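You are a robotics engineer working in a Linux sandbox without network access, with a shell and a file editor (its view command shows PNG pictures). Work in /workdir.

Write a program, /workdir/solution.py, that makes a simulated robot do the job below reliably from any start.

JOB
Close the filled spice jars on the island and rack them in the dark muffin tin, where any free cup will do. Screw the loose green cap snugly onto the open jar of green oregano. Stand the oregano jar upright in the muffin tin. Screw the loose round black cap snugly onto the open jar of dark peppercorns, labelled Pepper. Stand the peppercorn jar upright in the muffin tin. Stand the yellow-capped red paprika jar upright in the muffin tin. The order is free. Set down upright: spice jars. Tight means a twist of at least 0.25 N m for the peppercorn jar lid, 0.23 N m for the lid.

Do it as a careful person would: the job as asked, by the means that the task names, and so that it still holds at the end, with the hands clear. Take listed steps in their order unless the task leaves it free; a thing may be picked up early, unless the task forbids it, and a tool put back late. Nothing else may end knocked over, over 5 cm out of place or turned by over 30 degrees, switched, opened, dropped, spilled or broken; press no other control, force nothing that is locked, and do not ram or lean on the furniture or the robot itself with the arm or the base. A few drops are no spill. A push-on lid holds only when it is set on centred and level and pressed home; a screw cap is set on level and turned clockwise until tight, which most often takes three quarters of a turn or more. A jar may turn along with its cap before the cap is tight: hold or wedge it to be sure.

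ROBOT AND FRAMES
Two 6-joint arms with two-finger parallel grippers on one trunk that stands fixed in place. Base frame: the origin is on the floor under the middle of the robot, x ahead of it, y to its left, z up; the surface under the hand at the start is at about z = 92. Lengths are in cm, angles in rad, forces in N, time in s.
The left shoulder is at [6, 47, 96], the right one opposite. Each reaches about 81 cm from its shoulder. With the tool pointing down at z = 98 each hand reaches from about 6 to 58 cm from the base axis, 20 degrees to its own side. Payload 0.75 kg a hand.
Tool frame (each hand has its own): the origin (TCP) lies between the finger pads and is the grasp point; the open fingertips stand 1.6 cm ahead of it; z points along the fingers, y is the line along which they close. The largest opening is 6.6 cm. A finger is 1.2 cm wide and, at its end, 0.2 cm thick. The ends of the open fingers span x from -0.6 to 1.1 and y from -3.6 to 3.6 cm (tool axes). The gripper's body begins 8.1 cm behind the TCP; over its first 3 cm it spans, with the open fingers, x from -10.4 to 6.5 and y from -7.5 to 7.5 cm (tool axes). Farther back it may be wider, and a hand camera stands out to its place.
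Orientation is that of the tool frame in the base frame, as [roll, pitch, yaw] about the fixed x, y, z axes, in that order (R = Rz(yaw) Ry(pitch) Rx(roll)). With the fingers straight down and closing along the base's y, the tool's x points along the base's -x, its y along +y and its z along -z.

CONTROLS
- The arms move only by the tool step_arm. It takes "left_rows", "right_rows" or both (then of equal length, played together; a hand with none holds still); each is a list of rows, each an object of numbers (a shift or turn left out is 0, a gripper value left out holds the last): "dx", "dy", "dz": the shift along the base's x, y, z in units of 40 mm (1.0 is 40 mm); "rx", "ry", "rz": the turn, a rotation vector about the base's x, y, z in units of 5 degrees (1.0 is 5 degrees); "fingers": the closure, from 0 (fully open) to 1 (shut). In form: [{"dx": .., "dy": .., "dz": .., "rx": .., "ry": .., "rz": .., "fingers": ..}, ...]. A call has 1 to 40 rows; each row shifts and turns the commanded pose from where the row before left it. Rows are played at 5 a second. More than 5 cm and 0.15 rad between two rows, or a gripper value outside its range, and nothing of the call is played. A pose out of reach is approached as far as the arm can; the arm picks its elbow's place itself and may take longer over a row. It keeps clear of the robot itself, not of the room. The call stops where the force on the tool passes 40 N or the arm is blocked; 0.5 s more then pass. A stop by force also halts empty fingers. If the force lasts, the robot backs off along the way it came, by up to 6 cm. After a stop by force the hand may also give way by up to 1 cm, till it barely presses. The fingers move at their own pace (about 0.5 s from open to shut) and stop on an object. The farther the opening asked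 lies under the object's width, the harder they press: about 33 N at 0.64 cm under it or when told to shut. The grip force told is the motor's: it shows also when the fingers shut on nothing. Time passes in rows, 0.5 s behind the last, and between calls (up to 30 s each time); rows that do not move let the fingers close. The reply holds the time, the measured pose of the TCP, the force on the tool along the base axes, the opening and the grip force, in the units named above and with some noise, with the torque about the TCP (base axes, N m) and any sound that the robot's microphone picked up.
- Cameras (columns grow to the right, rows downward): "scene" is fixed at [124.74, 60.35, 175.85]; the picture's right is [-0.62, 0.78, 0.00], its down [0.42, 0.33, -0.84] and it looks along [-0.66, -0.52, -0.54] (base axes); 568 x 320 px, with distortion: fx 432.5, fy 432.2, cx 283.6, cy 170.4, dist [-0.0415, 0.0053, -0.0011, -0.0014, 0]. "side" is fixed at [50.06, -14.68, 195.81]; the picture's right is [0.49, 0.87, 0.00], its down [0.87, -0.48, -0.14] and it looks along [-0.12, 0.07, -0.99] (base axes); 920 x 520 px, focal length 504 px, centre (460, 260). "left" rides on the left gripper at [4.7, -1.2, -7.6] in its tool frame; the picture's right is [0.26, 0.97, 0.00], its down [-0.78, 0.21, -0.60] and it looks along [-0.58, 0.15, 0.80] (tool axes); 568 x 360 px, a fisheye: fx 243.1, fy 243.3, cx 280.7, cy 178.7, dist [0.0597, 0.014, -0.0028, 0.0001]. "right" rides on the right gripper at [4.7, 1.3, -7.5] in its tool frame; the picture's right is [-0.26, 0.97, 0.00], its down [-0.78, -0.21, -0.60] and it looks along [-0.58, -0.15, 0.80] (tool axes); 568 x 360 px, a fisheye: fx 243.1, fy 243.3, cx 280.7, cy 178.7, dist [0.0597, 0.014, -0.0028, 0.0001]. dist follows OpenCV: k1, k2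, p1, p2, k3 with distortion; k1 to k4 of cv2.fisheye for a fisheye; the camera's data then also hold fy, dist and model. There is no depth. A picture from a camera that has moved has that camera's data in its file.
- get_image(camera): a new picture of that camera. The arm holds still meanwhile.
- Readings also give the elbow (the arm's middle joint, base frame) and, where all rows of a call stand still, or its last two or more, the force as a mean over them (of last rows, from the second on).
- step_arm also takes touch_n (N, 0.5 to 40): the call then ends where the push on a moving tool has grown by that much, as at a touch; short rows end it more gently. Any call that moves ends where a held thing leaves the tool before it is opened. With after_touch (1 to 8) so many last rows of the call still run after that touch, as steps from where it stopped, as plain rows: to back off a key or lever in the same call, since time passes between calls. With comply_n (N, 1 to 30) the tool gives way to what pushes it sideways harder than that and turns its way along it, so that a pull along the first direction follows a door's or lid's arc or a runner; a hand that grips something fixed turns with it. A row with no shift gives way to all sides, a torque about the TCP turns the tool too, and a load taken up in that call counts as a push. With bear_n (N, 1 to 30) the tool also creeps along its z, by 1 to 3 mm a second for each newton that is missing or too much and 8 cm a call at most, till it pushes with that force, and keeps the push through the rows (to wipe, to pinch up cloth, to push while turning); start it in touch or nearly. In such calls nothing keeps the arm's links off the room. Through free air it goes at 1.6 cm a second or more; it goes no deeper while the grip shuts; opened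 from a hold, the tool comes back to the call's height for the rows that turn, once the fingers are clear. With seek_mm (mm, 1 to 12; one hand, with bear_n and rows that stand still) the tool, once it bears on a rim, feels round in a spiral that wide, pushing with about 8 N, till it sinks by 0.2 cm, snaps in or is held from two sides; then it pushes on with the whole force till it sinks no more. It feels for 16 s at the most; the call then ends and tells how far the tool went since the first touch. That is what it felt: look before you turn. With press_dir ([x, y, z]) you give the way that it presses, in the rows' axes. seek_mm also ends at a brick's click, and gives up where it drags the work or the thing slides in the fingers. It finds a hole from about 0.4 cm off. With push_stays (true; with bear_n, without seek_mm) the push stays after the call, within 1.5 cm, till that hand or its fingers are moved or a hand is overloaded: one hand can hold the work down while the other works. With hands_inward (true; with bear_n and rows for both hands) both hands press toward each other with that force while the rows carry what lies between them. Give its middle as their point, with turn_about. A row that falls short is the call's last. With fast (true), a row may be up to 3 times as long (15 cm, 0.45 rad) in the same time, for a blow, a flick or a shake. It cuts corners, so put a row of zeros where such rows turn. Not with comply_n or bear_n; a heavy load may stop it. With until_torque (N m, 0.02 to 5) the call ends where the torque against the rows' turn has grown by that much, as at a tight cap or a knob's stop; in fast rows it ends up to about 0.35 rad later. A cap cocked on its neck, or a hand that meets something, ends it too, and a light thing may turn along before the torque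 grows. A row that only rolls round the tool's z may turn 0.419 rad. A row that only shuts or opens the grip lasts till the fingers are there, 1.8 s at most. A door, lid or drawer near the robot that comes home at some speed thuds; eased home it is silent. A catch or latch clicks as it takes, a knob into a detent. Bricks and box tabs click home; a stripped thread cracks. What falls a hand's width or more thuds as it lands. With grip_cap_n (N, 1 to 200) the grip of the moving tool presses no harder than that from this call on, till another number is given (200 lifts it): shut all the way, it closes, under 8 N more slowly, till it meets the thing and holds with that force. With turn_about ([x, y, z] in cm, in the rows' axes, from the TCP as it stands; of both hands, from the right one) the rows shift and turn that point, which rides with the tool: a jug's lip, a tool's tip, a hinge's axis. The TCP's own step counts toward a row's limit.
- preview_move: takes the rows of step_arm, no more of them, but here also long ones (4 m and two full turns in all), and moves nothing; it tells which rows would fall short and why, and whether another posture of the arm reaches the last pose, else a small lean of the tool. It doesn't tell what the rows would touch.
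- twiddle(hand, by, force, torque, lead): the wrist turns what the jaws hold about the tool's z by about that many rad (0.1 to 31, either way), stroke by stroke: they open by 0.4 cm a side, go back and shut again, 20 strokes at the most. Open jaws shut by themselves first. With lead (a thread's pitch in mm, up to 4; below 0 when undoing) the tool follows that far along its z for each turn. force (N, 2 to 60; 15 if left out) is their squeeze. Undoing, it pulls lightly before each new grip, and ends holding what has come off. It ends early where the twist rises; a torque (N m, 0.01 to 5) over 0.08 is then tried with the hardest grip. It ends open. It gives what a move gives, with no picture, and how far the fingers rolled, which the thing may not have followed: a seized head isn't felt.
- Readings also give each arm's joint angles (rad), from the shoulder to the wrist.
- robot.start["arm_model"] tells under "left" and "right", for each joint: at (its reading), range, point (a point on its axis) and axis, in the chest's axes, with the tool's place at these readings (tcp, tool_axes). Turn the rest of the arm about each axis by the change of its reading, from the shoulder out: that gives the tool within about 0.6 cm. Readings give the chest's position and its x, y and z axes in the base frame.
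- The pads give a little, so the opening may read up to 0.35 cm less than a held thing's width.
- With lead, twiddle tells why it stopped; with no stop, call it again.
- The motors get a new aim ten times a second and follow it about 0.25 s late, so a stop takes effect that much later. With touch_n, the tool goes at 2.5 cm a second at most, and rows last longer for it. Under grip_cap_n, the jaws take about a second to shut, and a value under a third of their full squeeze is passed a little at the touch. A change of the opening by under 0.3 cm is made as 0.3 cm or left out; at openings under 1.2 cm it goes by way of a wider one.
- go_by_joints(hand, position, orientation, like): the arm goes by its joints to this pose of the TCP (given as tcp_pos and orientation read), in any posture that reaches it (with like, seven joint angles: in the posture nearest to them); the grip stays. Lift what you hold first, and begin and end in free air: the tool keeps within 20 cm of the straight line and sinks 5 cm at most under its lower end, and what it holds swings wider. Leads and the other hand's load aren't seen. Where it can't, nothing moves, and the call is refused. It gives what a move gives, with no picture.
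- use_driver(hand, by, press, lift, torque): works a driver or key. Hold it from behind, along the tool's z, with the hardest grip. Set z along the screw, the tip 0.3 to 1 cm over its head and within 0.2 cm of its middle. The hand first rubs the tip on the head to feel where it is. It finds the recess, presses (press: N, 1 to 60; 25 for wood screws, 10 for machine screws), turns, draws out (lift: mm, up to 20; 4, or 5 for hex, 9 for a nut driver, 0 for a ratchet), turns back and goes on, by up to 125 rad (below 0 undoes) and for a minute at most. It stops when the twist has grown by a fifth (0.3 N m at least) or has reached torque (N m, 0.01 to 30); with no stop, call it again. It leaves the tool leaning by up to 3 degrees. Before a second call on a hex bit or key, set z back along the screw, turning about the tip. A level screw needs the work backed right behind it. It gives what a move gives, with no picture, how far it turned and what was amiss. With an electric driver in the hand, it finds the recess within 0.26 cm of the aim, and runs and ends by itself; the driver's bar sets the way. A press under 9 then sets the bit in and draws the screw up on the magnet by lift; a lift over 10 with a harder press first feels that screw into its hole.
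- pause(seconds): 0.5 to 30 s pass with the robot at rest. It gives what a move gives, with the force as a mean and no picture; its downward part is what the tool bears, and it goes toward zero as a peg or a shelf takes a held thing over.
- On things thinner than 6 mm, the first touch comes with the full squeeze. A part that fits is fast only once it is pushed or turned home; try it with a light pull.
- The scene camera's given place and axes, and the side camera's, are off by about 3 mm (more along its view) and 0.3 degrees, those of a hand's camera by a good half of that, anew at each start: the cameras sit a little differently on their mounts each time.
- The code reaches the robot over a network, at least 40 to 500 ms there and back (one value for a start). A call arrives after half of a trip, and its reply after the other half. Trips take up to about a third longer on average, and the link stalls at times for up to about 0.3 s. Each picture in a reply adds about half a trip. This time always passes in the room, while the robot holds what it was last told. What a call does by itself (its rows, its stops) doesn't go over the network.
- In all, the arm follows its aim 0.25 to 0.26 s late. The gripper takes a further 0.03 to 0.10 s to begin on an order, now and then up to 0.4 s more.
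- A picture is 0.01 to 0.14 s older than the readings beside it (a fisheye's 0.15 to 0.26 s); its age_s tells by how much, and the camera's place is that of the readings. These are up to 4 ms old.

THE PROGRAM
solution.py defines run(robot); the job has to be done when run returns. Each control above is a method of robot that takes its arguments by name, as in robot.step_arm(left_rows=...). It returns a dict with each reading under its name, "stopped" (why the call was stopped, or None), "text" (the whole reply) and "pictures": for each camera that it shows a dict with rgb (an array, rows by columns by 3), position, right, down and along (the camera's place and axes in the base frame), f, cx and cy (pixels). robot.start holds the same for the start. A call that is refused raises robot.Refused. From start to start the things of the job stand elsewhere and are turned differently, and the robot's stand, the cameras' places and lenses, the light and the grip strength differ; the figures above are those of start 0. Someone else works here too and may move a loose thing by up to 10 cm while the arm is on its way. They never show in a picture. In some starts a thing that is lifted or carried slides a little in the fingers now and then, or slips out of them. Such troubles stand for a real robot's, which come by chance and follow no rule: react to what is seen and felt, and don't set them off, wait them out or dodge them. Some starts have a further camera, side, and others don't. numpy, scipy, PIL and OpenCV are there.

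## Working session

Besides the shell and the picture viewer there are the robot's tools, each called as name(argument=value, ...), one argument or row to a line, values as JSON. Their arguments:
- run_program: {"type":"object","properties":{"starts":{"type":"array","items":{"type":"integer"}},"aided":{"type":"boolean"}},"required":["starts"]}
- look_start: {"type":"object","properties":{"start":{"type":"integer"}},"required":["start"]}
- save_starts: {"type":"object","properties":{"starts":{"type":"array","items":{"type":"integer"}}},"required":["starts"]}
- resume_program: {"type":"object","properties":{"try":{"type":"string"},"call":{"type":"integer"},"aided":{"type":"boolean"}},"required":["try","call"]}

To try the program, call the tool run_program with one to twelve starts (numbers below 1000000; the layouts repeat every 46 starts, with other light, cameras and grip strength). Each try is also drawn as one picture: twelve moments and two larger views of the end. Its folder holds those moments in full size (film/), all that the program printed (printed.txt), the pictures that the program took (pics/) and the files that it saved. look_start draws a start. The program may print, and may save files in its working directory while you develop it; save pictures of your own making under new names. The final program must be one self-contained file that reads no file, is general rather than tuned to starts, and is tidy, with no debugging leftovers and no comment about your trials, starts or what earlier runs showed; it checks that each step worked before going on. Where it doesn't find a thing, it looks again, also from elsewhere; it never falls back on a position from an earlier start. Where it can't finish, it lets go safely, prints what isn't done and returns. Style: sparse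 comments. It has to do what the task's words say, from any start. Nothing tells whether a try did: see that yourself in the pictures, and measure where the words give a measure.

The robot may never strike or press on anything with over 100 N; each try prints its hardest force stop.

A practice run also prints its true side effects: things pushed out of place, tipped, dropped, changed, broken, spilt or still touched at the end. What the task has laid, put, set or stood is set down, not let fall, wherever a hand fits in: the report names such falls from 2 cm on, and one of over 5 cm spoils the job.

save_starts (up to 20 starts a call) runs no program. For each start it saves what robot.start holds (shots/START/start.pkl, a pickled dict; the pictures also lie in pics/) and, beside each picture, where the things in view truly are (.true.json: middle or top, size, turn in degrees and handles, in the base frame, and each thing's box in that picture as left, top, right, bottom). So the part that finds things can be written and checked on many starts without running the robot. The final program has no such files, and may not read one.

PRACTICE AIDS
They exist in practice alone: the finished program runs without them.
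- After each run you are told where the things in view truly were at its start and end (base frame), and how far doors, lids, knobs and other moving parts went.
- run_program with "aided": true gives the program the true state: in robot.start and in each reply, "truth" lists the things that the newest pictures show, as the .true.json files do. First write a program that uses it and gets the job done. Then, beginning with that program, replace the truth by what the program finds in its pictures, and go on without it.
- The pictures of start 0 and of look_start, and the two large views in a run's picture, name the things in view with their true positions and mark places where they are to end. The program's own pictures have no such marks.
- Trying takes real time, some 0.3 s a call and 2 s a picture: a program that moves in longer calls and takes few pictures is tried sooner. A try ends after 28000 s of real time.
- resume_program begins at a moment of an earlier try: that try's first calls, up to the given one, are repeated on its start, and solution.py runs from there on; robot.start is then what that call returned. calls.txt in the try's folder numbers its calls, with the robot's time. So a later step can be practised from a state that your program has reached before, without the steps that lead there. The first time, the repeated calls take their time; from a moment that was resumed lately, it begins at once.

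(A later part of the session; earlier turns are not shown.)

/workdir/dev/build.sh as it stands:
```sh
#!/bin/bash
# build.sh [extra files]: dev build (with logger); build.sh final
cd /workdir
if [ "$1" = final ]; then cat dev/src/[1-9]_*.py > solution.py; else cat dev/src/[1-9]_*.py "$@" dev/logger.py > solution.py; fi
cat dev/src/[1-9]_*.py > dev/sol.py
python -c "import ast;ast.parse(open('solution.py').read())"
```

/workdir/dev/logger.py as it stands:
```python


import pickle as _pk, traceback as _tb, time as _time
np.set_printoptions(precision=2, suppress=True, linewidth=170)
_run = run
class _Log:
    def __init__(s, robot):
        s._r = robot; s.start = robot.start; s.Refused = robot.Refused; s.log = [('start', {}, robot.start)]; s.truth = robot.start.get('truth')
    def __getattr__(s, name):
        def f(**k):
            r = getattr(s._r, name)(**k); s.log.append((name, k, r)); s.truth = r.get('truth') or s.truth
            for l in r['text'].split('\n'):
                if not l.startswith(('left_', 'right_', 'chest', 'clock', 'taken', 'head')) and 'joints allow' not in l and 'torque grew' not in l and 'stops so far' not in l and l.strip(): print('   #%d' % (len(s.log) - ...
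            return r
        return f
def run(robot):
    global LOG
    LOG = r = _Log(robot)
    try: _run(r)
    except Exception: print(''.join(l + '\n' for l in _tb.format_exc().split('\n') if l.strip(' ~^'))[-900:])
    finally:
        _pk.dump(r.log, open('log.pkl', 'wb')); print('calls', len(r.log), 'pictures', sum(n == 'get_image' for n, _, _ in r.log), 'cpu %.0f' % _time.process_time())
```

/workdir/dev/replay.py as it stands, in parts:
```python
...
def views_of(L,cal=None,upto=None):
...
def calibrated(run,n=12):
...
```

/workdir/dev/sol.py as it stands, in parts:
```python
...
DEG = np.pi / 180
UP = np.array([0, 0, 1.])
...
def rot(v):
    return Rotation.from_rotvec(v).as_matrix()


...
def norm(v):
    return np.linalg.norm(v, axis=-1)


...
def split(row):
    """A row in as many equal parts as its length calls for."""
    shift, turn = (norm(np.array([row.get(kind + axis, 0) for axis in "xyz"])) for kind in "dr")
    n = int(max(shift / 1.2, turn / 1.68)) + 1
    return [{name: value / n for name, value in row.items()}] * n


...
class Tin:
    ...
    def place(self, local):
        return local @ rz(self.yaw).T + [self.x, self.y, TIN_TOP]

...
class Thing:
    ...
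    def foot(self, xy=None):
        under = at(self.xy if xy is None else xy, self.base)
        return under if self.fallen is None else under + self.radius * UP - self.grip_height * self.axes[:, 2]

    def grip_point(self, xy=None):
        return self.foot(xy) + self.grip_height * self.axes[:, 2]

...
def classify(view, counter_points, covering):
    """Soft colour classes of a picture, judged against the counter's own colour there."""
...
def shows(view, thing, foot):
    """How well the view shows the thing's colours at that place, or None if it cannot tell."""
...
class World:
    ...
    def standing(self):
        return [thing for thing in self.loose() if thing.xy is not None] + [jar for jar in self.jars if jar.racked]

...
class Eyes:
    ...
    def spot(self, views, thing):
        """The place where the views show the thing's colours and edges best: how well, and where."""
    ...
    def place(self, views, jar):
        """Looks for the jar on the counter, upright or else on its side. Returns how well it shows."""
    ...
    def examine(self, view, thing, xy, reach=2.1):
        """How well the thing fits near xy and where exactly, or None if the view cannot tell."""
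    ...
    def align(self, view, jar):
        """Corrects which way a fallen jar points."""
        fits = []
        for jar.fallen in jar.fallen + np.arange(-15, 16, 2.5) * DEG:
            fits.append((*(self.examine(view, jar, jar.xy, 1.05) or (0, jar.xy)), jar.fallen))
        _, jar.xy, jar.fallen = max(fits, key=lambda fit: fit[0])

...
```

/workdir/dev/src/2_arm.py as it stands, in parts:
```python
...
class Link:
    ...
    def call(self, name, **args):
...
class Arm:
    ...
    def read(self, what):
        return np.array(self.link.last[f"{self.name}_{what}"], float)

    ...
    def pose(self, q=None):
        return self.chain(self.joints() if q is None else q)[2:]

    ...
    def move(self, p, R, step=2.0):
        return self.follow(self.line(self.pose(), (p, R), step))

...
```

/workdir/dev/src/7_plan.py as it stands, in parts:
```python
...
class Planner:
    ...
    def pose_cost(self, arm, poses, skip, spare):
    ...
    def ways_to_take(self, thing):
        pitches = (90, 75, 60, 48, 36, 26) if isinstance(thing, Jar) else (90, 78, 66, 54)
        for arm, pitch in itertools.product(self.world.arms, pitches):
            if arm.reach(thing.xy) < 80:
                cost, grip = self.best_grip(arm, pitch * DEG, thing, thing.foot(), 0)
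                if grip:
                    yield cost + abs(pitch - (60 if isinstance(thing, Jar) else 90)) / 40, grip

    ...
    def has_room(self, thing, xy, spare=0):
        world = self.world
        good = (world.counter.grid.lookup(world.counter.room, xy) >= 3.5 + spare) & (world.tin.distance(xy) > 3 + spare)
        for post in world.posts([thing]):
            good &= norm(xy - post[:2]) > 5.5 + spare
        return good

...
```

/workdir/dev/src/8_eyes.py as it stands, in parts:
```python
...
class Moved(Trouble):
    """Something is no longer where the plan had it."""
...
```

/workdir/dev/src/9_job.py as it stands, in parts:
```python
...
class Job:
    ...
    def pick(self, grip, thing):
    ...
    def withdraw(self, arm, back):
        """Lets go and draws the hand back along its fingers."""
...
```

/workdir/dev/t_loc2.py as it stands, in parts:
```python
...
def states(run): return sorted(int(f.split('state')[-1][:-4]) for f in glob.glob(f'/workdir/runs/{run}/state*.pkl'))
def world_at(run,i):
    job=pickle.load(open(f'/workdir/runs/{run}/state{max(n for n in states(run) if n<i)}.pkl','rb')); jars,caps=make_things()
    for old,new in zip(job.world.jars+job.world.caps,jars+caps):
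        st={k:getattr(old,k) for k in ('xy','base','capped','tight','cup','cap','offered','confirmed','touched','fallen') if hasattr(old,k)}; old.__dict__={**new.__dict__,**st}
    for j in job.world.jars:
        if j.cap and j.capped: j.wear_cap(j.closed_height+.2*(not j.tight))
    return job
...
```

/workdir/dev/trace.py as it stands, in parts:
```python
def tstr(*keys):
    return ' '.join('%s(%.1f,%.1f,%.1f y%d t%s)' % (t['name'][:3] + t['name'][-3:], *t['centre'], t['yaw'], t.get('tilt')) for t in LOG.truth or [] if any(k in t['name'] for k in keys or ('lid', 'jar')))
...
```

```bash
cd /workdir; cat > dev/x_tip2.py <<'EOF'

def tip(job, jar, rng):
    P = job.planner
    for cost, grip in sorted(P.ways_to_take(jar), key=lambda w: w[0]):
        for a in rng.permutation(16) * 22.5 * DEG:
            d = np.array([np.cos(a), np.sin(a), 0])
            if not P.has_room(jar, jar.xy + np.array([4, 8, 11])[:, None] * d[:2]).all(): continue
            p, R = grip.pose(jar.grip_point()); edge = jar.foot() + jar.radius * d
            if abs(R[:, 1] @ d) > .75: continue
            T = rot(np.cross(UP, d) * 36 * DEG); pose = edge + T @ (p - edge) + .2 * UP, T @ R
            if P.pose_cost(grip.arm, [pose, (pose[0] - 6 * pose[1][:, 2], pose[1])], [jar], 0) < np.inf:
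                print('TIP', jar.name[:3], round(a / DEG), end=' ')
                job.pick(grip, jar); grip.arm.move(*pose, step=.6); job.withdraw(grip.arm, 7); job.link.call('pause', seconds=3); return True
_xstep = Job.step
def _tipstep(self):
    st = self.__dict__.setdefault('tipped', set())
    rng = np.random.default_rng(int(self.world.tin.x * 1e4) + len(st))
    if not any(j.fallen is not None for j in self.world.jars):
        for k, jar in enumerate(self.world.jars):
            early = (int(self.world.tin.y * 1e3) + k) % 3 == 0
            if jar.name not in st and jar.capped and (jar.tight or early) and jar.xy is not None and not jar.racked:
                st.add(jar.name)
                if tip(self, jar, rng): raise Moved('tipped')
    else: print('| T', tstr('jar'), end=' ')
    return _xstep(self)
Job.step = _tipstep
EOF
dev/build.sh dev/trace.py dev/x_tip2.py
```

```text
(no output)
```

run_program(
  starts=[0,3,5,12,21,22],
  aided=true,
)

```text
start 0: the program ran to its end; ended at 1019 s after 640 calls; force stops 0; side effects: none; picture: runs/029_start0/film.png
truly, at the start (base frame, cm): spice jar middle [40.9, 16.2, 97.0], turned 44.0 degrees; muffin tin middle [63.3, 3.1, 93.6], turned -97.0 degrees; peppercorn jar middle [38.6, -15.5, 98.1], turned 143.0 degrees; spice jar middle [37.6, -23.7, 97.0], turned 14.0 degrees; lid middle [37.6, -23.7, 101.4], turned 14.0 degrees; lid middle [35.0, 5.0, 92.9], turned -90.0 degrees; peppercorn jar lid middle [35.0, -9.0, 93.1], turned -90.0 degrees; left island drawer middle [46.4, 21.0, 77.6], slid to 0.0 (shut 0.0, open 37.0)
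truly, at the end (base frame, cm): spice jar middle [55.6, 8.3, 97.4], turned 128.0 degrees; muffin tin middle [63.3, 3.1, 93.6], turned -97.0 degrees; peppercorn jar middle [56.6, 16.1, 98.5], turned -17.0 degrees; spice jar middle [53.4, -7.7, 97.4], turned 14.0 degrees; grill dial middle [60.7, -51.3, 97.3], turned to 0.0 degrees (shut 0.0, open 230.0)
truly, parts that move: left island drawer slides from 0 (shut) to 370 (open) mm: 0 at the start, 0 to 0 on the way, 0 at the end; grill dial turns from 0 (shut) to 230 (open) degrees: 0 at the start, 0 to 0 on the way, 0 at the end; middle island drawer slides from 0 (shut) to 370 (open) mm: 0 at the start, 0 to 0 on the way, 0 at the end
TIP pap 0 !#69 Setback: tipped.
| T spijar(40.9,16.2,97.0 y44 t0) pepjar(38.6,-15.5,98.1 y143 t0) spijar(44.8,-21.1,94.2 y-92 t90) UP(45,-21 y0 t0)#95 papR22>48,-24 #128 papR60=2 #177 Clore S #206 Tlore    #251 step_arm right hand out of reach, approached as far as the arm can: row 6 (row 6: th
TIP ore 135    #266 step_arm left hand out of reach, approached as far as the arm can: row 5 (row 5: the
   #267 step_arm left hand out of reach, approached as far as the arm can: row 6 (row 6: the
!#272 Setback: tipped.
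| T spijar(35.5,19.6,94.2 y-129 t90) pepjar(38.6,-15.5,98.1 y143 t0) spijar(53.4,-7.7,97.4 y14 t0) UP(35,20 y150 t0)#292 oreL32>38,20 #332 oreL60=8 #386 Crpep S #416 Trpep TIP pep 68 !#481 Setback: tipped.
| T spijar(55.6,8.3,97.4 y128 t0) pepjar(41.2,-8.6,94.3 y162 t90) spijar(53.4,-7.7,97.4 y14 t0) UP(41,-8 y75 t-10)#507 pepL44>42,-8 #553 pepL48=11 ~1.6 !#613 Setback: the peppercorn jar cannot be made out in its cup.
All three jars are closed and racked.
calls 641 pictures 178 cpu 61

start 3: the program ran to its end; ended at 1156 s after 699 calls; force stops 0; side effects: none; picture: runs/029_start3/film.png
truly, at the start (base frame, cm): spice jar middle [35.4, 4.3, 97.0], turned -125.0 degrees; muffin tin middle [65.3, 10.7, 93.6], turned 73.0 degrees; peppercorn jar middle [43.2, 4.2, 98.1], turned -97.0 degrees; spice jar middle [34.4, -20.4, 97.0], turned -65.0 degrees; lid middle [34.4, -20.4, 101.4], turned -65.0 degrees; lid middle [35.0, 11.1, 92.9], turned -90.0 degrees; peppercorn jar lid middle [35.0, -2.9, 93.1], turned -90.0 degrees; middle island drawer middle [46.4, -23.0, 77.6], slid to 0.0 (shut 0.0, open 37.0)
truly, at the end (base frame, cm): spice jar middle [60.8, 24.6, 97.4], turned 170.0 degrees; muffin tin middle [65.4, 10.6, 93.6], turned 74.0 degrees; peppercorn jar middle [56.3, 9.1, 98.5], turned 107.0 degrees; spice jar middle [53.9, 1.4, 97.4], turned 134.0 degrees; grill dial middle [60.7, -41.3, 97.3], turned to 0.0 degrees (shut 0.0, open 230.0)
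truly, parts that move: middle island drawer slides from 0 (shut) to 370 (open) mm: 0 at the start, 0 to 0 on the way, 0 at the end; grill dial turns from 0 (shut) to 230 (open) degrees: 0 at the start, 0 to 0 on the way, 0 at the end; left island drawer slides from 0 (shut) to 370 (open) mm: 0 at the start, 0 to 0 on the way, 0 at the end
TIP pap 0 !#69 Setback: tipped.
#95 papR60>32,-10 !#98 Setback: the paprika jar is not where it was.
| T spijar(35.4,4.3,97.0 y-125 t0) pepjar(43.3,4.3,98.1 y-96 t0) spijar(40.7,0.0,94.1 y88 t90) #115 oreL60>30,18 | T spijar(30.6,18.0,97.0 y-121 t0) pepjar(43.3,4.3,98.1 y-96 t0) spijar(40.7,0.0,94.1 y88 t90) #148 Clore S | T spijar(30.5,17.9,97.0 y157 t0) pepjar(43.3,4.3,98.1 y-96 t0) spijar(40.7,0.0,94.1 y88 t90) #179 Tlore | T spijar(29.4,17.3,97.0 y139 t0) pepjar(43.3,4.3,98.1 y-96 t0) spijar(40.7,0.0,94.1 y88 t90) #246 oreL60=11 | T spijar(60.8,24.7,97.4 y170 t0) pepjar(43.3,4.3,98.1 y-96 t0) spijar(40.7,0.0,94.1 y88 t90) #303 pepL75>38,20 | T spijar(60.8,24.7,97.4 y170 t0) pepjar(38.4,20.1,98.1 y-48 t0) spijar(40.8,0.3,94.1 y87 t90) #338 drawr-16/0>40,-15 | T spijar(60.8,24.7,97.4 y170 t0) pepjar(38.4,20.1,98.1 y-48 t0) spijar(41.0,-14.5,94.2 y87 t90) UP(40,-15 y-5 t0)#362 papR32>40,-16 #394 papR26=2 #442 Clpep S #477 Tlpep TIP pep 315 !#559 Setback: tipped.
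| T spijar(60.8,24.7,97.4 y170 t0) pepjar(44.4,17.8,94.3 y46 t90) spijar(53.7,1.5,97.4 y134 t0) UP(43,17 y315 t0)#585 pepL22>44,18 #618 pepL48=5 !#672 Setback: the peppercorn jar cannot be made out in its cup.
All three jars are closed and racked.
calls 700 pictures 181 cpu 78

start 5: the program ran to its end; ended at 1152 s after 802 calls; force stops 1, the hardest at 40 N; side effects: none; picture: runs/029_start5/film.png
truly, at the start (base frame, cm): spice jar middle [39.8, 26.2, 97.0], turned -41.0 degrees; muffin tin middle [64.1, 10.9, 93.6], turned 100.0 degrees; peppercorn jar middle [40.0, -2.5, 98.1], turned 134.0 degrees; spice jar middle [30.9, -4.1, 97.0], turned -95.0 degrees; lid middle [35.0, 18.7, 92.9], turned -90.0 degrees; peppercorn jar lid middle [35.0, 4.7, 93.1], turned -90.0 degrees; lid middle [30.9, -4.1, 101.4], turned -95.0 degrees; grill dial middle [60.7, -51.3, 97.3], turned to 0.0 degrees (shut 0.0, open 230.0); left island drawer middle [46.4, 21.0, 77.6], slid to 0.0 (shut 0.0, open 37.0); middle island drawer middle [46.4, -33.0, 77.6], slid to 0.0 (shut 0.0, open 37.0)
truly, at the end (base frame, cm): spice jar middle [58.1, -2.3, 97.4], turned -148.0 degrees; muffin tin middle [64.1, 10.9, 93.6], turned 100.0 degrees; peppercorn jar middle [56.6, 5.5, 98.5], turned 0.0 degrees; spice jar middle [53.9, 21.2, 97.4], turned 108.0 degrees; grill dial middle [60.7, -51.3, 97.3], turned to 0.0 degrees (shut 0.0, open 230.0)
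truly, parts that move: grill dial turns from 0 (shut) to 230 (open) degrees: 0 at the start, 0 to 0 on the way, 0 at the end; left island drawer slides from 0 (shut) to 370 (open) mm: 0 at the start, 0 to 0 on the way, 0 at the end; middle island drawer slides from 0 (shut) to 370 (open) mm: 0 at the start, 0 to 0 on the way, 0 at the end
TIP pap 270 !#69 Setback: tipped.
| T spijar(39.8,26.2,97.0 y-41 t0) pepjar(40.0,-2.5,98.1 y134 t0) spijar(29.7,-9.7,94.2 y-8 t90) UP(29,-9 y270 t0)#95 papR32>30,-8    #125 step_arm right hand out of reach, approached as far as the arm can: row 2 (row 2: th
   #131 step_arm right hand out of reach, approached as far as the arm can: row 5 (row 5: th
#133 papL60=11 #187 Clore S TIP ore 292 !#234 Setback: tipped.
| T spijar(42.9,20.7,94.2 y-169 t90) pepjar(40.0,-2.5,98.1 y134 t0) spijar(53.9,21.2,97.4 y108 t0) UP(42,20 y285 t0)#254 oreL14>42,20 ~0.4 #291 oreL60>34,22 #319 Tlore #372 oreL36=2 ~1.7 ~0.4 !#424 Setback: no free way for the left arm.
#477 oreL36=2 ~1.2    #521 step_arm stopped in row 1 (left hand): the force on the tool passed its limit at 40 
#533 pepL60>38,12 #564 Clpep S #593 Tlpep TIP pep 338 !#659 Setback: tipped.
| T spijar(58.1,-2.3,97.4 y-148 t0) pepjar(34.2,-10.5,94.3 y-118 t90) spijar(53.9,21.2,97.4 y108 t0) UP(33,-11 y330 t0)#679 pepR32>34,-12    #713 step_arm right hand out of reach, approached as far as the arm can: row 8 (row 8: th
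#715 pepL48=5 !#769 Setback: the peppercorn jar cannot be made out in its cup.
All three jars are closed and racked.
calls 803 pictures 239 cpu 76

start 12: the program ran to its end; ended at 1239 s after 665 calls; force stops 0; side effects: spice tipped; picture: runs/029_start12/film.png
truly, at the start (base frame, cm): spice jar middle [36.0, 17.3, 97.0], turned -178.0 degrees; muffin tin middle [62.0, 5.3, 93.6], turned -90.0 degrees; peppercorn jar middle [44.9, 3.9, 98.1], turned 93.0 degrees; spice jar middle [48.6, -25.0, 97.0], turned -64.0 degrees; peppercorn jar lid middle [35.0, -2.7, 93.1], turned -90.0 degrees; lid middle [35.0, 11.3, 92.9], turned -90.0 degrees; lid middle [48.6, -25.0, 101.4], turned -64.0 degrees; left island drawer middle [46.4, 31.0, 77.6], slid to 0.0 (shut 0.0, open 37.0); middle island drawer middle [46.4, -23.0, 77.6], slid to 0.0 (shut 0.0, open 37.0)
truly, at the end (base frame, cm): spice jar middle [44.6, 14.2, 94.2], turned -158.0 degrees; muffin tin middle [61.6, 5.2, 93.6], turned -90.0 degrees; peppercorn jar middle [53.3, 9.1, 98.5], turned -27.0 degrees; spice jar middle [53.4, -6.8, 97.4], turned 155.0 degrees; grill dial middle [60.7, -41.3, 97.3], turned to 0.0 degrees (shut 0.0, open 230.0)
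truly, parts that move: left island drawer slides from 0 (shut) to 370 (open) mm: 0 at the start, 0 to 0 on the way, 0 at the end; middle island drawer slides from 0 (shut) to 370 (open) mm: 0 at the start, 0 to 0 on the way, 0 at the end; grill dial turns from 0 (shut) to 230 (open) degrees: 0 at the start, 0 to 0 on the way, 0 at the end
TIP pap 202    #64 step_arm right hand out of reach, approached as far as the arm can: row 6 (row 6: th
   #65 step_arm right hand out of reach, approached as far as the arm can: row 5 (row 5: th
   #66 step_arm right hand out of reach, approached as far as the arm can: row 7 (row 7: th
   #67 step_arm right hand out of reach, approached as far as the arm can: row 11 (row 11: 
   #68 step_arm right hand out of reach, approached as far as the arm can: row 15 (row 15: 
!#72 Setback: tipped.
| T spijar(36.0,17.3,97.0 y-178 t0) pepjar(44.9,3.9,98.1 y93 t0) spijar(42.8,-25.5,94.2 y-66 t90) UP(41,-24 y210 t10)#98 papR32>42,-24    #130 step_arm right hand out of reach, approached as far as the arm can: row 1 (row 1: th
#137 papR60=2 #189 Clore S #217 Tlore TIP ore 292 !#285 Setback: tipped.
| T spijar(44.6,14.2,94.2 y-158 t90) pepjar(44.9,3.9,98.1 y93 t0) spijar(53.7,-6.6,97.4 y155 t0) #305 pepR48>38,-12 | T spijar(44.6,14.2,94.2 y-158 t90) pepjar(38.8,-12.7,98.1 y83 t0) spijar(53.7,-6.6,97.4 y155 t0) #348 Crpep S | T spijar(44.6,14.2,94.2 y-158 t90) pepjar(37.7,-13.2,98.1 y-25 t0) spijar(53.7,-6.6,97.4 y155 t0) #382 Trpep | T spijar(44.6,14.2,94.2 y-158 t90) pepjar(37.6,-13.0,98.1 y-33 t0) spijar(53.7,-6.6,97.4 y155 t0) #437 pepL48=5 ~1.2 ~1.1 !#491 Setback: no free way for the left arm.
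~0.5 | T spijar(44.6,14.2,94.2 y-158 t90) pepjar(42.7,-2.1,98.1 y-23 t0) spijar(53.3,-6.8,97.4 y155 t0) #537 pepL60=8 | T spijar(44.6,14.2,94.2 y-158 t90) pepjar(53.3,9.1,98.5 y-27 t0) spijar(53.4,-6.8,97.4 y155 t0) !#597 Setback: no way was found to go on.
| T spijar(44.6,14.2,94.2 y-158 t90) pepjar(53.3,9.1,98.5 y-27 t0) spijar(53.4,-6.8,97.4 y155 t0) !#613 Setback: no way was found to go on.
| T spijar(44.6,14.2,94.2 y-158 t90) pepjar(53.3,9.1,98.5 y-27 t0) spijar(53.4,-6.8,97.4 y155 t0) !#642 Setback: no way was found to go on.
| T spijar(44.6,14.2,94.2 y-158 t90) pepjar(53.3,9.1,98.5 y-27 t0) spijar(53.4,-6.8,97.4 y155 t0) !#665 Setback: no way was found to go on.
Not done: the oregano jar is not seen standing in the tin.
calls 666 pictures 192 cpu 86

start 21: the program ran to its end; ended at 1110 s after 750 calls; force stops 0; side effects: none; picture: runs/029_start21/film.png
truly, at the start (base frame, cm): spice jar middle [41.1, 60.0, 97.0], turned -17.0 degrees; muffin tin middle [64.5, 42.0, 93.6], turned 176.0 degrees; peppercorn jar middle [39.4, 31.3, 98.1], turned -69.0 degrees; spice jar middle [34.7, 20.9, 97.0], turned -50.0 degrees; lid middle [34.7, 20.9, 101.4], turned -50.0 degrees; peppercorn jar lid middle [35.0, 40.3, 93.1], turned -90.0 degrees; lid middle [35.0, 54.3, 92.9], turned -90.0 degrees; right island drawer middle [46.4, -47.0, 77.6], slid to 0.0 (shut 0.0, open 37.0)
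truly, at the end (base frame, cm): spice jar middle [61.2, 50.7, 97.4], turned 162.0 degrees; muffin tin middle [64.6, 42.0, 93.6], turned 176.0 degrees; peppercorn jar middle [53.2, 51.2, 98.5], turned -91.0 degrees; spice jar middle [52.0, 34.6, 97.4], turned -33.0 degrees; peppercorn jar lid middle [53.2, 51.2, 104.0], turned 118.0 degrees; lid middle [52.0, 34.6, 101.8], turned -33.0 degrees; lid middle [61.2, 50.7, 101.8], turned -29.0 degrees; right island drawer middle [46.4, -47.0, 77.6], slid to 0.0 (shut 0.0, open 37.0)
truly, parts that move: right island drawer slides from 0 (shut) to 370 (open) mm: 0 at the start, 0 to 0 on the way, 0 at the end; left island drawer slides from 0 (shut) to 370 (open) mm: 0 at the start, 0 to 0 on the way, 0 at the end; middle island drawer slides from 0 (shut) to 370 (open) mm: 0 at the start, 0 to 0 on the way, 0 at the end; grill dial turns from 0 (shut) to 230 (open) degrees: 0 at the start, 0 to 0 on the way, 0 at the end
TIP pap 338 !#68 Setback: tipped.
| T spijar(41.1,60.0,97.0 y-17 t0) pepjar(39.4,31.3,98.1 y-69 t0) spijar(40.1,18.1,94.2 y-112 t90) peplid(35.0,40.3,93.1 y-90 t0) UP(41,17 y330 t0)#94 papL22>40,14 !#97 Setback: the paprika jar is not where it was.
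| T spijar(41.1,60.0,97.0 y-17 t0) pepjar(39.4,31.3,98.1 y-69 t0) spijar(40.1,18.1,94.2 y-112 t90) peplid(35.0,40.3,93.1 y-90 t0) UP(41,17 y330 t0)#117 papL22>40,12 !#120 Setback: the paprika jar is not where it was.
| T spijar(41.1,60.0,97.0 y-17 t0) pepjar(39.4,31.3,98.1 y-69 t0) spijar(40.1,18.1,94.2 y-112 t90) peplid(35.0,40.3,93.1 y-90 t0) UP(41,17 y330 t0)#146 papL22>40,14 !#149 Setback: the paprika jar is not where it was.
| T spijar(41.1,60.0,97.0 y-17 t0) pepjar(39.4,31.3,98.1 y-69 t0) spijar(40.1,18.1,94.2 y-112 t90) peplid(35.0,40.3,93.1 y-90 t0) UP(41,17 y330 t0)#169 papL22>40,12 #200 papL60=11 #255 Clore S #283 oreL48>32,22 #324 Tlore TIP ore 315 !#388 Setback: tipped.
| T spijar(37.4,18.6,94.2 y45 t90) pepjar(39.4,31.3,98.1 y-69 t0) spijar(52.0,34.5,97.4 y-33 t0) peplid(35.0,40.3,93.1 y-90 t0) UP(38,18 y315 t0)#414 oreL22>40,14    #445 step_arm left hand out of reach, approached as far as the arm can: row 2 (row 2: the
#446 oreL60=6 #515 Clpep S #543 pepL60>38,22 #573 Tlpep TIP pep 0 !#634 Setback: tipped.
| T spijar(61.1,50.7,97.4 y162 t0) pepjar(43.8,19.3,94.3 y-82 t90) spijar(52.0,34.5,97.4 y-33 t0) UP(44,18 y0 t0)#654 pepL22>44,18    #688 step_arm left hand out of reach, approached as far as the arm can: row 2 (row 2: the
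#689 pepL60=9 All three jars are closed and racked.
calls 751 pictures 220 cpu 95

start 22: the program ran to its end; ended at 1316 s after 833 calls; force stops 0; side effects: none; picture: runs/029_start22/film.png
truly, at the start (base frame, cm): spice jar middle [41.6, 18.9, 97.0], turned 73.0 degrees; muffin tin middle [67.4, 15.3, 93.6], turned -87.0 degrees; peppercorn jar middle [47.4, -1.8, 98.1], turned 172.0 degrees; spice jar middle [43.6, -15.1, 97.0], turned -83.0 degrees; lid middle [40.5, 11.0, 92.9], turned -90.0 degrees; peppercorn jar lid middle [40.5, -3.0, 93.1], turned -90.0 degrees; grill dial middle [60.7, -51.3, 97.3], turned to 0.0 degrees (shut 0.0, open 230.0); lid middle [43.6, -15.1, 101.4], turned -83.0 degrees; left island drawer middle [46.4, 21.0, 77.6], slid to 0.0 (shut 0.0, open 37.0); middle island drawer middle [46.4, -33.0, 77.6], slid to 0.0 (shut 0.0, open 37.0)
truly, at the end (base frame, cm): spice jar middle [59.8, 2.7, 97.4], turned -21.0 degrees; muffin tin middle [67.4, 15.3, 93.6], turned -87.0 degrees; peppercorn jar middle [59.3, 10.8, 98.5], turned -157.0 degrees; spice jar middle [58.4, 26.8, 97.4], turned -157.0 degrees; grill dial middle [60.7, -51.3, 97.3], turned to 0.0 degrees (shut 0.0, open 230.0); lid middle [58.4, 26.8, 101.8], turned -157.0 degrees
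truly, parts that move: grill dial turns from 0 (shut) to 230 (open) degrees: 0 at the start, 0 to 0 on the way, 0 at the end; left island drawer slides from 0 (shut) to 370 (open) mm: 0 at the start, 0 to 0 on the way, 0 at the end; middle island drawer slides from 0 (shut) to 370 (open) mm: 0 at the start, 0 to 0 on the way, 0 at the end
TIP pap 225    #64 step_arm right hand out of reach, approached as far as the arm can: row 7 (row 7: th
   #64 step_arm stopped in row 8 (right hand): the held thing left the tool; the commanded 
!#68 Setback: tipped.
| T spijar(41.6,18.9,97.0 y73 t0) pepjar(47.4,-1.8,98.1 y172 t0) spijar(36.3,-23.6,94.2 y11 t90) UP(36,-23 y285 t0)#94 papR32>38,-22 ~0.7 #130 papR60>32,-14 #158 papL48=11 #215 Clore S TIP ore 292 !#263 Setback: tipped.
| T spijar(43.5,12.5,94.2 y17 t90) pepjar(47.4,-1.8,98.1 y172 t0) spijar(58.4,26.8,97.4 y-157 t0) #283 drawl0/0>46,18 | T spijar(46.8,18.3,94.2 y16 t90) pepjar(47.4,-1.8,98.1 y172 t0) spijar(58.4,26.8,97.4 y-157 t0) UP(46,18 y287 t0)#301 oreL14>46,18 #345 oreL60>42,18 #372 Tlore #433 oreL36=2 #481 pepR60>38,-12 ~2.8 #508 pepR60>40,-14 #538 blaR78>32,-4 #570 Crpep S TIP pep 68 !#618 Setback: tipped.
| T spijar(59.8,2.7,97.4 y-21 t0) pepjar(60.9,-12.9,94.3 y167 t90) spijar(58.4,26.8,97.4 y-157 t0) #644 drawr-32/-10>47,-17 | T spijar(59.8,2.7,97.4 y-21 t0) pepjar(47.1,-15.5,94.3 y165 t90) spijar(58.4,26.8,97.4 y-157 t0) UP(46,-17 y77 t0)#667 pepR14>48,-18 ~0.6 #700 pepR60>42,-18 #728 Trpep #776 pepL26=5 All three jars are closed and racked.
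calls 834 pictures 226 cpu 81
```

```bash
cd /workdir; for r in 0 3 5; do grep stands runs/029_start$r/details.txt; done; cat dev/t_pics.py; cat dev/t_loc2.py; grep -n "place\|loc pap" runs/029_start21/details.txt | head -20
```

```text
#176 stands pap True 0.80 [-0.27  0.05] ([53.4, -7.7, 97.4], 0)
#385 stands ore True 0.67 [-0.1   0.22] ([55.6, 8.3, 97.4], 0)
#613 stands pep False 0.29 [-2.27  1.84] ([56.6, 16.1, 98.5], 0)
#640 stands pep True 0.64 [-0.35  0.  ] ([56.6, 16.1, 98.5], 0)
#302 stands ore True 0.65 [-0.18  0.21] ([60.8, 24.7, 97.4], 0)
#441 stands pap True 0.53 [ 0.1  -0.18] ([53.7, 1.5, 97.4], 0)
#672 stands pep False 0.22 [ 0.6  -0.22] ([56.3, 9.1, 98.5], 0)
#699 stands pep True 0.59 [0.03 0.12] ([56.3, 9.1, 98.5], 0)
#186 stands pap True 0.74 [-0.22  0.  ] ([53.9, 21.2, 97.4], 0)
#532 stands ore True 0.54 [ 0.1  -0.05] ([58.1, -2.3, 97.4], 0)
#769 stands pep False 0.31 [-1.81  0.92] ([56.6, 5.5, 98.5], 0)
#802 stands pep True 0.60 [-0.44  0.17] ([56.6, 5.5, 98.5], 0)
# t_pics.py run:call ... -> sheet of raw pictures
from t_fit import *
ims=[]; cache={}
cols=int(sys.argv[1])
for a in sys.argv[2:]:
    run,i=a.split(':'); L=cache.setdefault(run,None) or load(run); cache[run]=L
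    p=list(L[int(i)][2]['pictures'].values())[0]; im=cv2.resize(p['rgb'][:,:,::-1],(568,360)).copy()
    cv2.putText(im,a[4:],(5,14),0,.5,(0,0,255),1); ims.append(im)
sheet(ims,cols)
# replays every logged locate with the prior that the run had
from t_fit import *
import re,solmod_shim,types,sol
def states(run): return sorted(int(f.split('state')[-1][:-4]) for f in glob.glob(f'/workdir/runs/{run}/state*.pkl'))
def world_at(run,i):
    job=pickle.load(open(f'/workdir/runs/{run}/state{max(n for n in states(run) if n<i)}.pkl','rb')); jars,caps=make_things()
    for old,new in zip(job.world.jars+job.world.caps,jars+caps):
        st={k:getattr(old,k) for k in ('xy','base','capped','tight','cup','cap','offered','confirmed','touched','fallen') if hasattr(old,k)}; old.__dict__={**new.__dict__,**st}
    for j in job.world.jars:
        if j.cap and j.capped: j.wear_cap(j.closed_height+.2*(not j.tight))
    return job
def cases(run,kinds=('loc',)):
    L,tin,arms,cams,V=calibrated(run); out=[]
    for l in open(f'/workdir/runs/{run}/details.txt'):
        w=l.split()
        if w[1] in kinds: out.append((int(w[0][1:]),w[2]))
    for i,kind in out+EXTRA.get(run,[]):
        job=world_at(run,i); W=job.world; th=[t for t in W.jars+W.caps if t.name[:3]==kind][0]; v=V[i]
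        classify(v,W.counter.points,W.standing())
        T=[t for t in v.truth if ('lid' in t['name'] if 'cap' in th.name else t['name'].endswith('jar'))]
        yield i,job,th,v,T,(np.array([tin.x,tin.y]))
EXTRA={'025_start13':[(182,'pep'),(208,'pep')],'025_start19':[(316,'pep')]}
if __name__=='__main__':
  rows=[]
  for run in sys.argv[1:]:
    for i,job,th,v,T,_ in cases(run):
        t=min(T,key=lambda t:norm(t['centre'][:2]-th.xy)); old=th.xy
        if norm(t['centre'][:2]-th.xy)>1.5: continue
        cv=job.eyes.clear_view(v,th,th.xy); foot,fit=fit_shape(cv,th.shape,th.foot(),reach=.9); sh=shows(cv,th,foot)
        try: r=job.eyes.locate(v,th)
        except Moved: r=99
        rows.append((run,i,th.name[:3]+'C'*bool(getattr(th,'capped',0)),fit,sh or 0,r,norm(th.xy-t['centre'][:2]),norm(v.pos-th.grip_point())))
  for k in sorted({r[2] for r in rows}):
    A=np.array([r[3:] for r in rows if r[2]==k]); print(k,len(A),'fit',np.percentile(A[:,0],[0,10,50]),'shows',np.percentile(A[:,1],[0,10,50]),'prod',np.percentile(A[:,0]*A[:,1],[0,10,50]),'shift',np.percentile(A[:,2],[50,90,100]))
  for r in rows:
    if r[5]>.9 or r[3]*r[4]<.17: print(r[:3],np.array(r[3:]))
2:#50 place pap 0.52 [35.28 20.7 ] None
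4:#50 place ore 0.28 [42.07 59.76] None
7:#50 place pep 0.30 [40.04 31.01] None
9:#53 loc pap d23 shift 0.15 err [ 0.72 -0.14] 
10:#56 loc pap d17 shift 0.02 err [ 0.72 -0.12] 
11:#59 loc pap d13 shift 0.07 err [ 0.68 -0.06] 
14:#94 place pap 0.19 [41.35 17.83] 330
16:#94 place ore 0.17 [42.27 59.15] None
19:#94 place pep 0.27 [40.2 31. ] None
22:#117 place pap 0.23 [41.34 17.55] 330
24:#117 place ore 0.16 [42.25 59.13] None
27:#117 place pep 0.27 [39.94 31.03] None
30:#146 place pap 0.19 [41.35 17.83] 330
32:#146 place ore 0.15 [42.25 59.13] None
35:#146 place pep 0.25 [40.17 30.98] None
38:#169 place pap 0.23 [41.34 17.55] 330
40:#169 place ore 0.14 [42.25 59.15] None
43:#169 place pep 0.28 [39.88 30.86] None
45:#172 loc pap d23 shift 0.43 err [ 0.99 -0.2 ] yaw 340.0
46:#175 loc pap d17 shift 0.22 err [ 1.19 -0.29] yaw 337.5
```

```bash
cd /workdir/dev; sed -n 1,200p t_fit.py | head -60; rm -f /tmp/m1.png; python t_pics.py 3 029_start0:613 029_start3:672 029_start5:769 029_start21:97 029_start21:120 029_start21:172
```

```text
from replay import *
def draw(im,v,shape,foot,axes=np.eye(3),s=1,col=(0,0,255),off=(0,0)):
    for u in (v.project(foot+np.vstack([p.edge((v.pos-foot)@axes)[0] for p in shape])@axes.T)+.5-off)*s-.5: cv2.circle(im,(int(round(u[0]*16)),int(round(u[1]*16))),14,col,-1,cv2.LINE_AA,4)
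def crop(v,foot,h,size=300,shapes=()):
    uv=v.project(foot+np.vstack([circle(8)*2.8,circle(8)*2.8+h*UP])); c=(uv.min(0)+uv.max(0))/2; r=int(max(uv.max(0)-uv.min(0))/2+4)
    o=(c-r).astype(int); s=size/(2*r)
    im=cv2.warpAffine(v.rgb[:,:,::-1],np.array([[s,0,(.5-o[0])*s-.5],[0,s,(.5-o[1])*s-.5]]),(size,size),flags=cv2.INTER_CUBIC)
    im=np.clip(im*(200/np.percentile(im,95)),0,255).astype(np.uint8)
    for sh,f,*a in shapes: draw(im,v,sh,f,*a,s=s,off=o)
    return im
def sheet(ims,cols,f='/tmp/m1.png'):
    while len(ims)%cols: ims.append(ims[0]*0)
    cv2.imwrite(f,np.vstack([np.hstack(ims[i:i+cols]) for i in range(0,len(ims),cols)]))
if __name__=='__main__':
  ims=[]
  for run in sys.argv[2:]:
    L,tin,arms,cams,V=calibrated(run); notes=pickle.load(open(f'runs/{run}/notes.pkl','rb')); jars,caps=make_things(); TH={t.name:t for t in jars+caps}; T=truth_of(L[0][2]['truth'])
    for i,name,xy in notes:
        if name[:3] not in sys.argv[1].split(','): continue
        th=TH[name]; v=V[i]; sh=th.mouth if getattr(th,'mouth',0) and norm(v.pos[:2]-xy)<4 else th.shape; foot,sc=fit_shape(v,sh,at(xy,TABLE)); print(run,i,name,foot[:2]-T[name[:3]]['centre'][:2],'%.2f'%sc)
        ims.append(crop(v,foot,th.height,360,[(sh,foot)]))
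  sheet(ims,3 if len(ims)<7 else 4 if len(ims)%4==0 else 3)
```

View /tmp/m1.png

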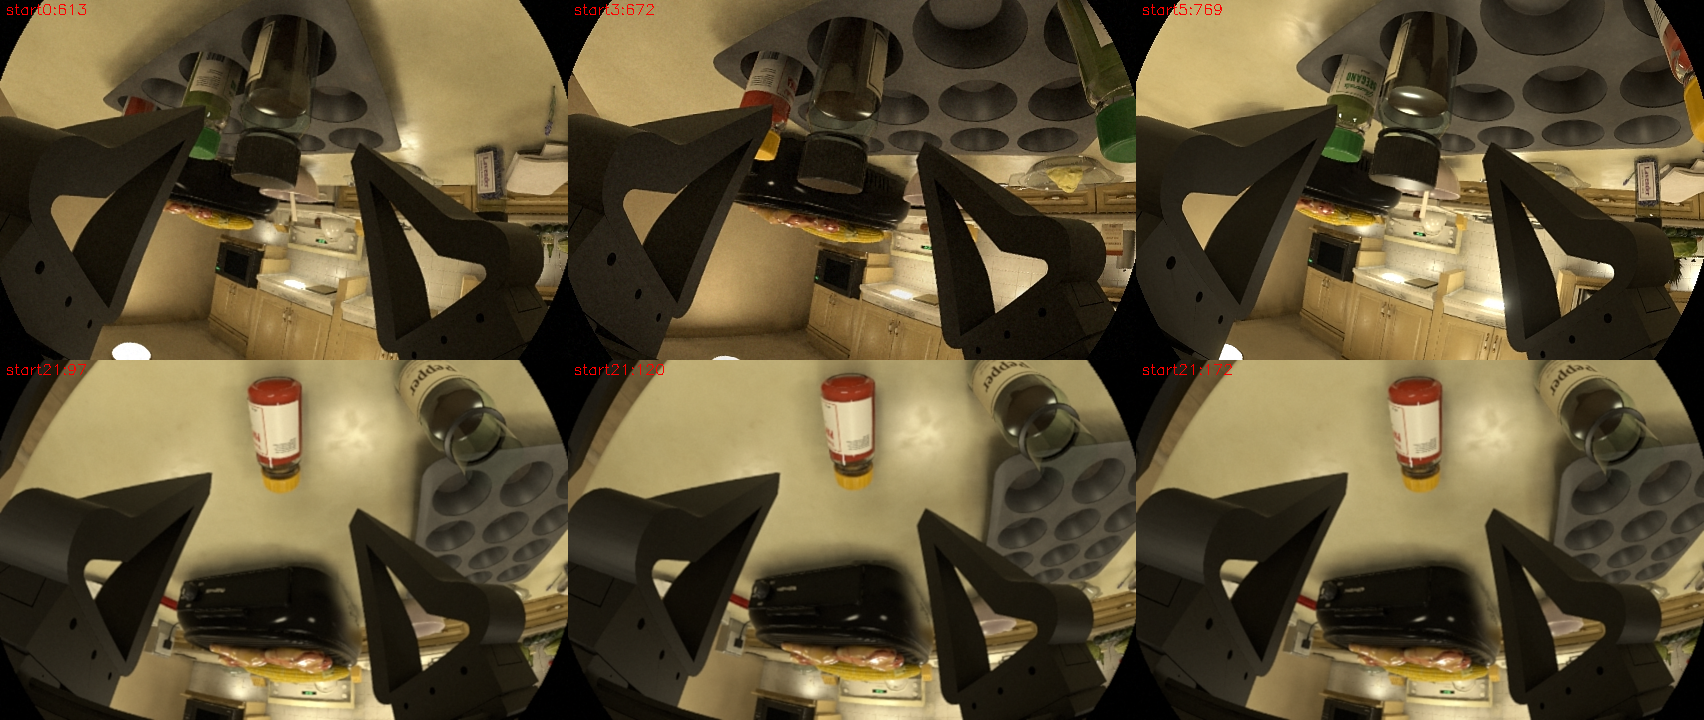

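```bash
cd /workdir/dev; cat replay.py; cat > t_lie.py <<'EOF'
# replays place() of searches and the first locate after them
from t_loc2 import *
for run in sys.argv[1:]:
    L,tin,arms,cams,V=calibrated(run); seen=set()
    for l in open(f'/workdir/runs/{run}/details.txt'):
        w=l.split(); i=int(w[0][1:])
        if w[1]!='place' or i<55 or (i,w[2]) in seen: continue
        seen.add((i,w[2]))
        nxt=[n for n in states(run) if n>=i]
        if not nxt or nxt[0]!=i: continue
        job=world_at(run,i+1); W=job.world; jar=[j for j in W.jars if j.name[:3]==w[2]][0]
        if not jar.capped: continue
        ks=[k for k in V if i-22<=k<=i]; first=max(k for k in ks if V[k].camera.name=='scene'); ks=[k for k in ks if k>=first-1]
        for k in ks: classify(V[k],W.counter.points,W.standing())
        T=[t for k in ks for t in V[k].truth if t['name'].endswith('jar') and ('pep' in t['name'])==(w[2]=='pep')]
        old=jar.xy; jar.xy=jar.fallen=None
        up=job.eyes.spot([V[k] for k in ks],jar)[0]
        s=job.eyes.place([V[k] for k in ks],jar)
        t=min(T,key=lambda t:norm(t['centre'][:2]-(jar.xy if jar.xy is not None else old)))
        print(run,i,w[2],'was',w[3],'upright %.2f now %.2f'%(up,s),jar.xy,jar.fallen and round(jar.fallen/DEG),'true',t['centre'][:2],t['tilt'],end=' ')
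        k=min([k for k in V if k>i],default=None)
        if k and jar.fallen is not None and norm(V[k].pos-jar.grip_point())<28:
            v=V[k]; classify(v,W.counter.points,W.standing()); job.eyes.align(v,jar)
            print('| close: fit*shows %.2f shows %.2f'%((job.eyes.examine(v,jar,jar.xy,.75) or (0,))[0],shows(v,jar,jar.foot()) or 0),round(jar.fallen/DEG),end='')
        print()
EOF
cat ../dev/src/[1-9]_*.py > sol.py; time (for r in 0 3 5 12 21 22; do python t_lie.py 029_start$r > /tmp/lie_$r.txt 2>&1 & done; wait); cat /tmp/lie_*.txt; nproc
```

```text
import sys; sys.path.insert(0,'/workdir/dev')
from sol import *; import pickle, glob, os, time
np.set_printoptions(precision=2,suppress=True,linewidth=170)
def load(run): return pickle.load(open(f'/workdir/runs/{run}/log.pkl','rb'))
def truth_of(tr):
    o={}; jars=sorted([t for t in tr if t['name']=='spice jar'],key=lambda t:t['centre'][1])
    for t in tr:
        n=t['name']
        if n=='muffin tin': o['tin']=t
        elif n=='peppercorn jar': o['pep']=t
        elif n=='peppercorn jar lid': o['bla']=t
        elif n=='lid': o['gre' if t['centre'][2]<96 else 'yel']=t
    if len(jars)==2: o['pap'],o['ore']=jars
    return o
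def views_of(L,cal=None,upto=None):
    class R_: start=L[0][2]
    link=Link(R_); arms={n:Arm(link,n) for n in ('left','right')}; out={}
    cams={n:Camera(n,arms.get(n)) for n in L[0][2]['pictures']}
    for n,e in (cal or {}).items():
        cams[n].errors=e
        if n in arms: arms[n].zero=e[:6]
    for i,(n,k,r) in enumerate(L[:upto]):
        if 'left_tcp_pos' in r: link.last=r
        if i==0: continue
        for c,p in r['pictures'].items():
            v=View(p,cams[c]); v.rgb=p['rgb']; v.name=c; v.state=link.last; v.truth=r.get('truth')
            for a in arms.values():
                if a is not v.camera.arm: v.hide_arm(a)
            out[i]=v
    return arms,cams,out
def calibrated(run,n=12):
    L=load(run); f=f'/workdir/runs/{run}/cal.pkl'
    if not os.path.exists(f):
        arms,cams,V=views_of(L); H=list(V.values())[:n]; tin,_=search_tin([v for v in H if not v.camera.arm])
        M=[(v,match_tin(v,tin,turn_to_tin(v,tin) if v.camera.arm else v.R)) for v in H]; tin,e=calibrate([m for m in M if m[1]],tin)
        [v.recalibrate() for v in H]
        M=[(v,match_tin(v,tin,v.R)) for v in H]; tin,e=calibrate([m for m in M if m[1]],tin); print(run,np.array(e))
        pickle.dump(({n:c.errors for n,c in cams.items()},(tin.x,tin.y,tin.yaw)),open(f,'wb'))
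    cal,t=pickle.load(open(f,'rb'))
    return (L,Tin(*t))+views_of(L,cal)
def resumed(run,base,n):
    """log of a resumed run, with the base run's calibration"""
    L=load(base)[:n+1]+load(run)[1:]; cal,t=pickle.load(open(f'/workdir/runs/{base}/cal.pkl','rb'))
    return (L,Tin(*t))+views_of(L,cal)
Still running in the background as job /tmp/bash_jobs.1000/21eeb7ec555f (pid 9096).bash:  9102 Killed                     python t_lie.py 029_start$r > /tmp/lie_$r.txt 2>&1
```

```bash
nproc; free -g; cat /tmp/lie_*.txt; ps aux | grep t_lie | head
```

```text
Shell command timed out.
Tool interaction exceeded 880.0 seconds.
```

```bash

```

```text
(no output)
```

```bash
pkill -f t_lie.py; sleep 1; nproc; free -g; cat /tmp/lie_*.txt; df -h /workdir | tail -1
```

```text
2
               total        used        free      shared  buff/cache   available
Mem:               3           0           3           0           0           3
Swap:              0           0           0
/dev/vda        252G   15G   67G  19% /
```

```bash
cd /workdir/dev; python - <<'EOF'
s=open('replay.py').read()
s=s.replace("def views_of(L,cal=None,upto=None):","def views_of(L,cal=None,upto=None,only=None):")
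s=s.replace("        if i==0: continue\n","        if i==0 or (only is not None and i>30 and i not in only): continue\n")
s=s.replace("def calibrated(run,n=12):","def calibrated(run,n=12,only=None):")
s=s.replace("    return (L,Tin(*t))+views_of(L,cal)\ndef resumed","    return (L,Tin(*t))+views_of(L,cal,only=only)\ndef resumed")
open('replay.py','w').write(s)
s=open('t_lie.py').read()
s=s.replace("L,tin,arms,cams,V=calibrated(run); seen=set()","P_=[int(l.split()[0][1:]) for l in open(f'/workdir/runs/{run}/details.txt') if l.split()[1]=='place']; L,tin,arms,cams,V=calibrated(run,only={k for i in P_ if i>55 for k in range(i-22,i+5)}); seen=set(); fallen={}")
s=s.replace("        if not jar.capped: continue\n","        if not jar.capped or (jar.fallen is not None and w[2] in fallen): continue\n        if jar.fallen is not None: fallen[w[2]]=1\n")
open('t_lie.py','w').write(s)
EOF
ulimit -v 2500000; time timeout 250 python t_lie.py 029_start21
```

```text
029_start21 94 pap was 0.19 upright 0.05 now 0.18 [41.35 17.83] 330 true [40.1, 18.1] 90 | close: fit*shows 0.07 shows 0.41 315
029_start21 414 ore was 0.27 upright 0.05 now 0.26 [38.49 18.2 ] 315 true [37.4, 18.6] 90 | close: fit*shows 0.10 shows 0.32 312
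029_start21 654 pep was 0.26 upright 0.19 now 0.26 [44.57 18.5 ] 0.0 true [43.8, 19.3] 90 | close: fit*shows 0.28 shows 1.00 5
real	0m23.006s
user	0m22.546s
sys	0m0.366s
```

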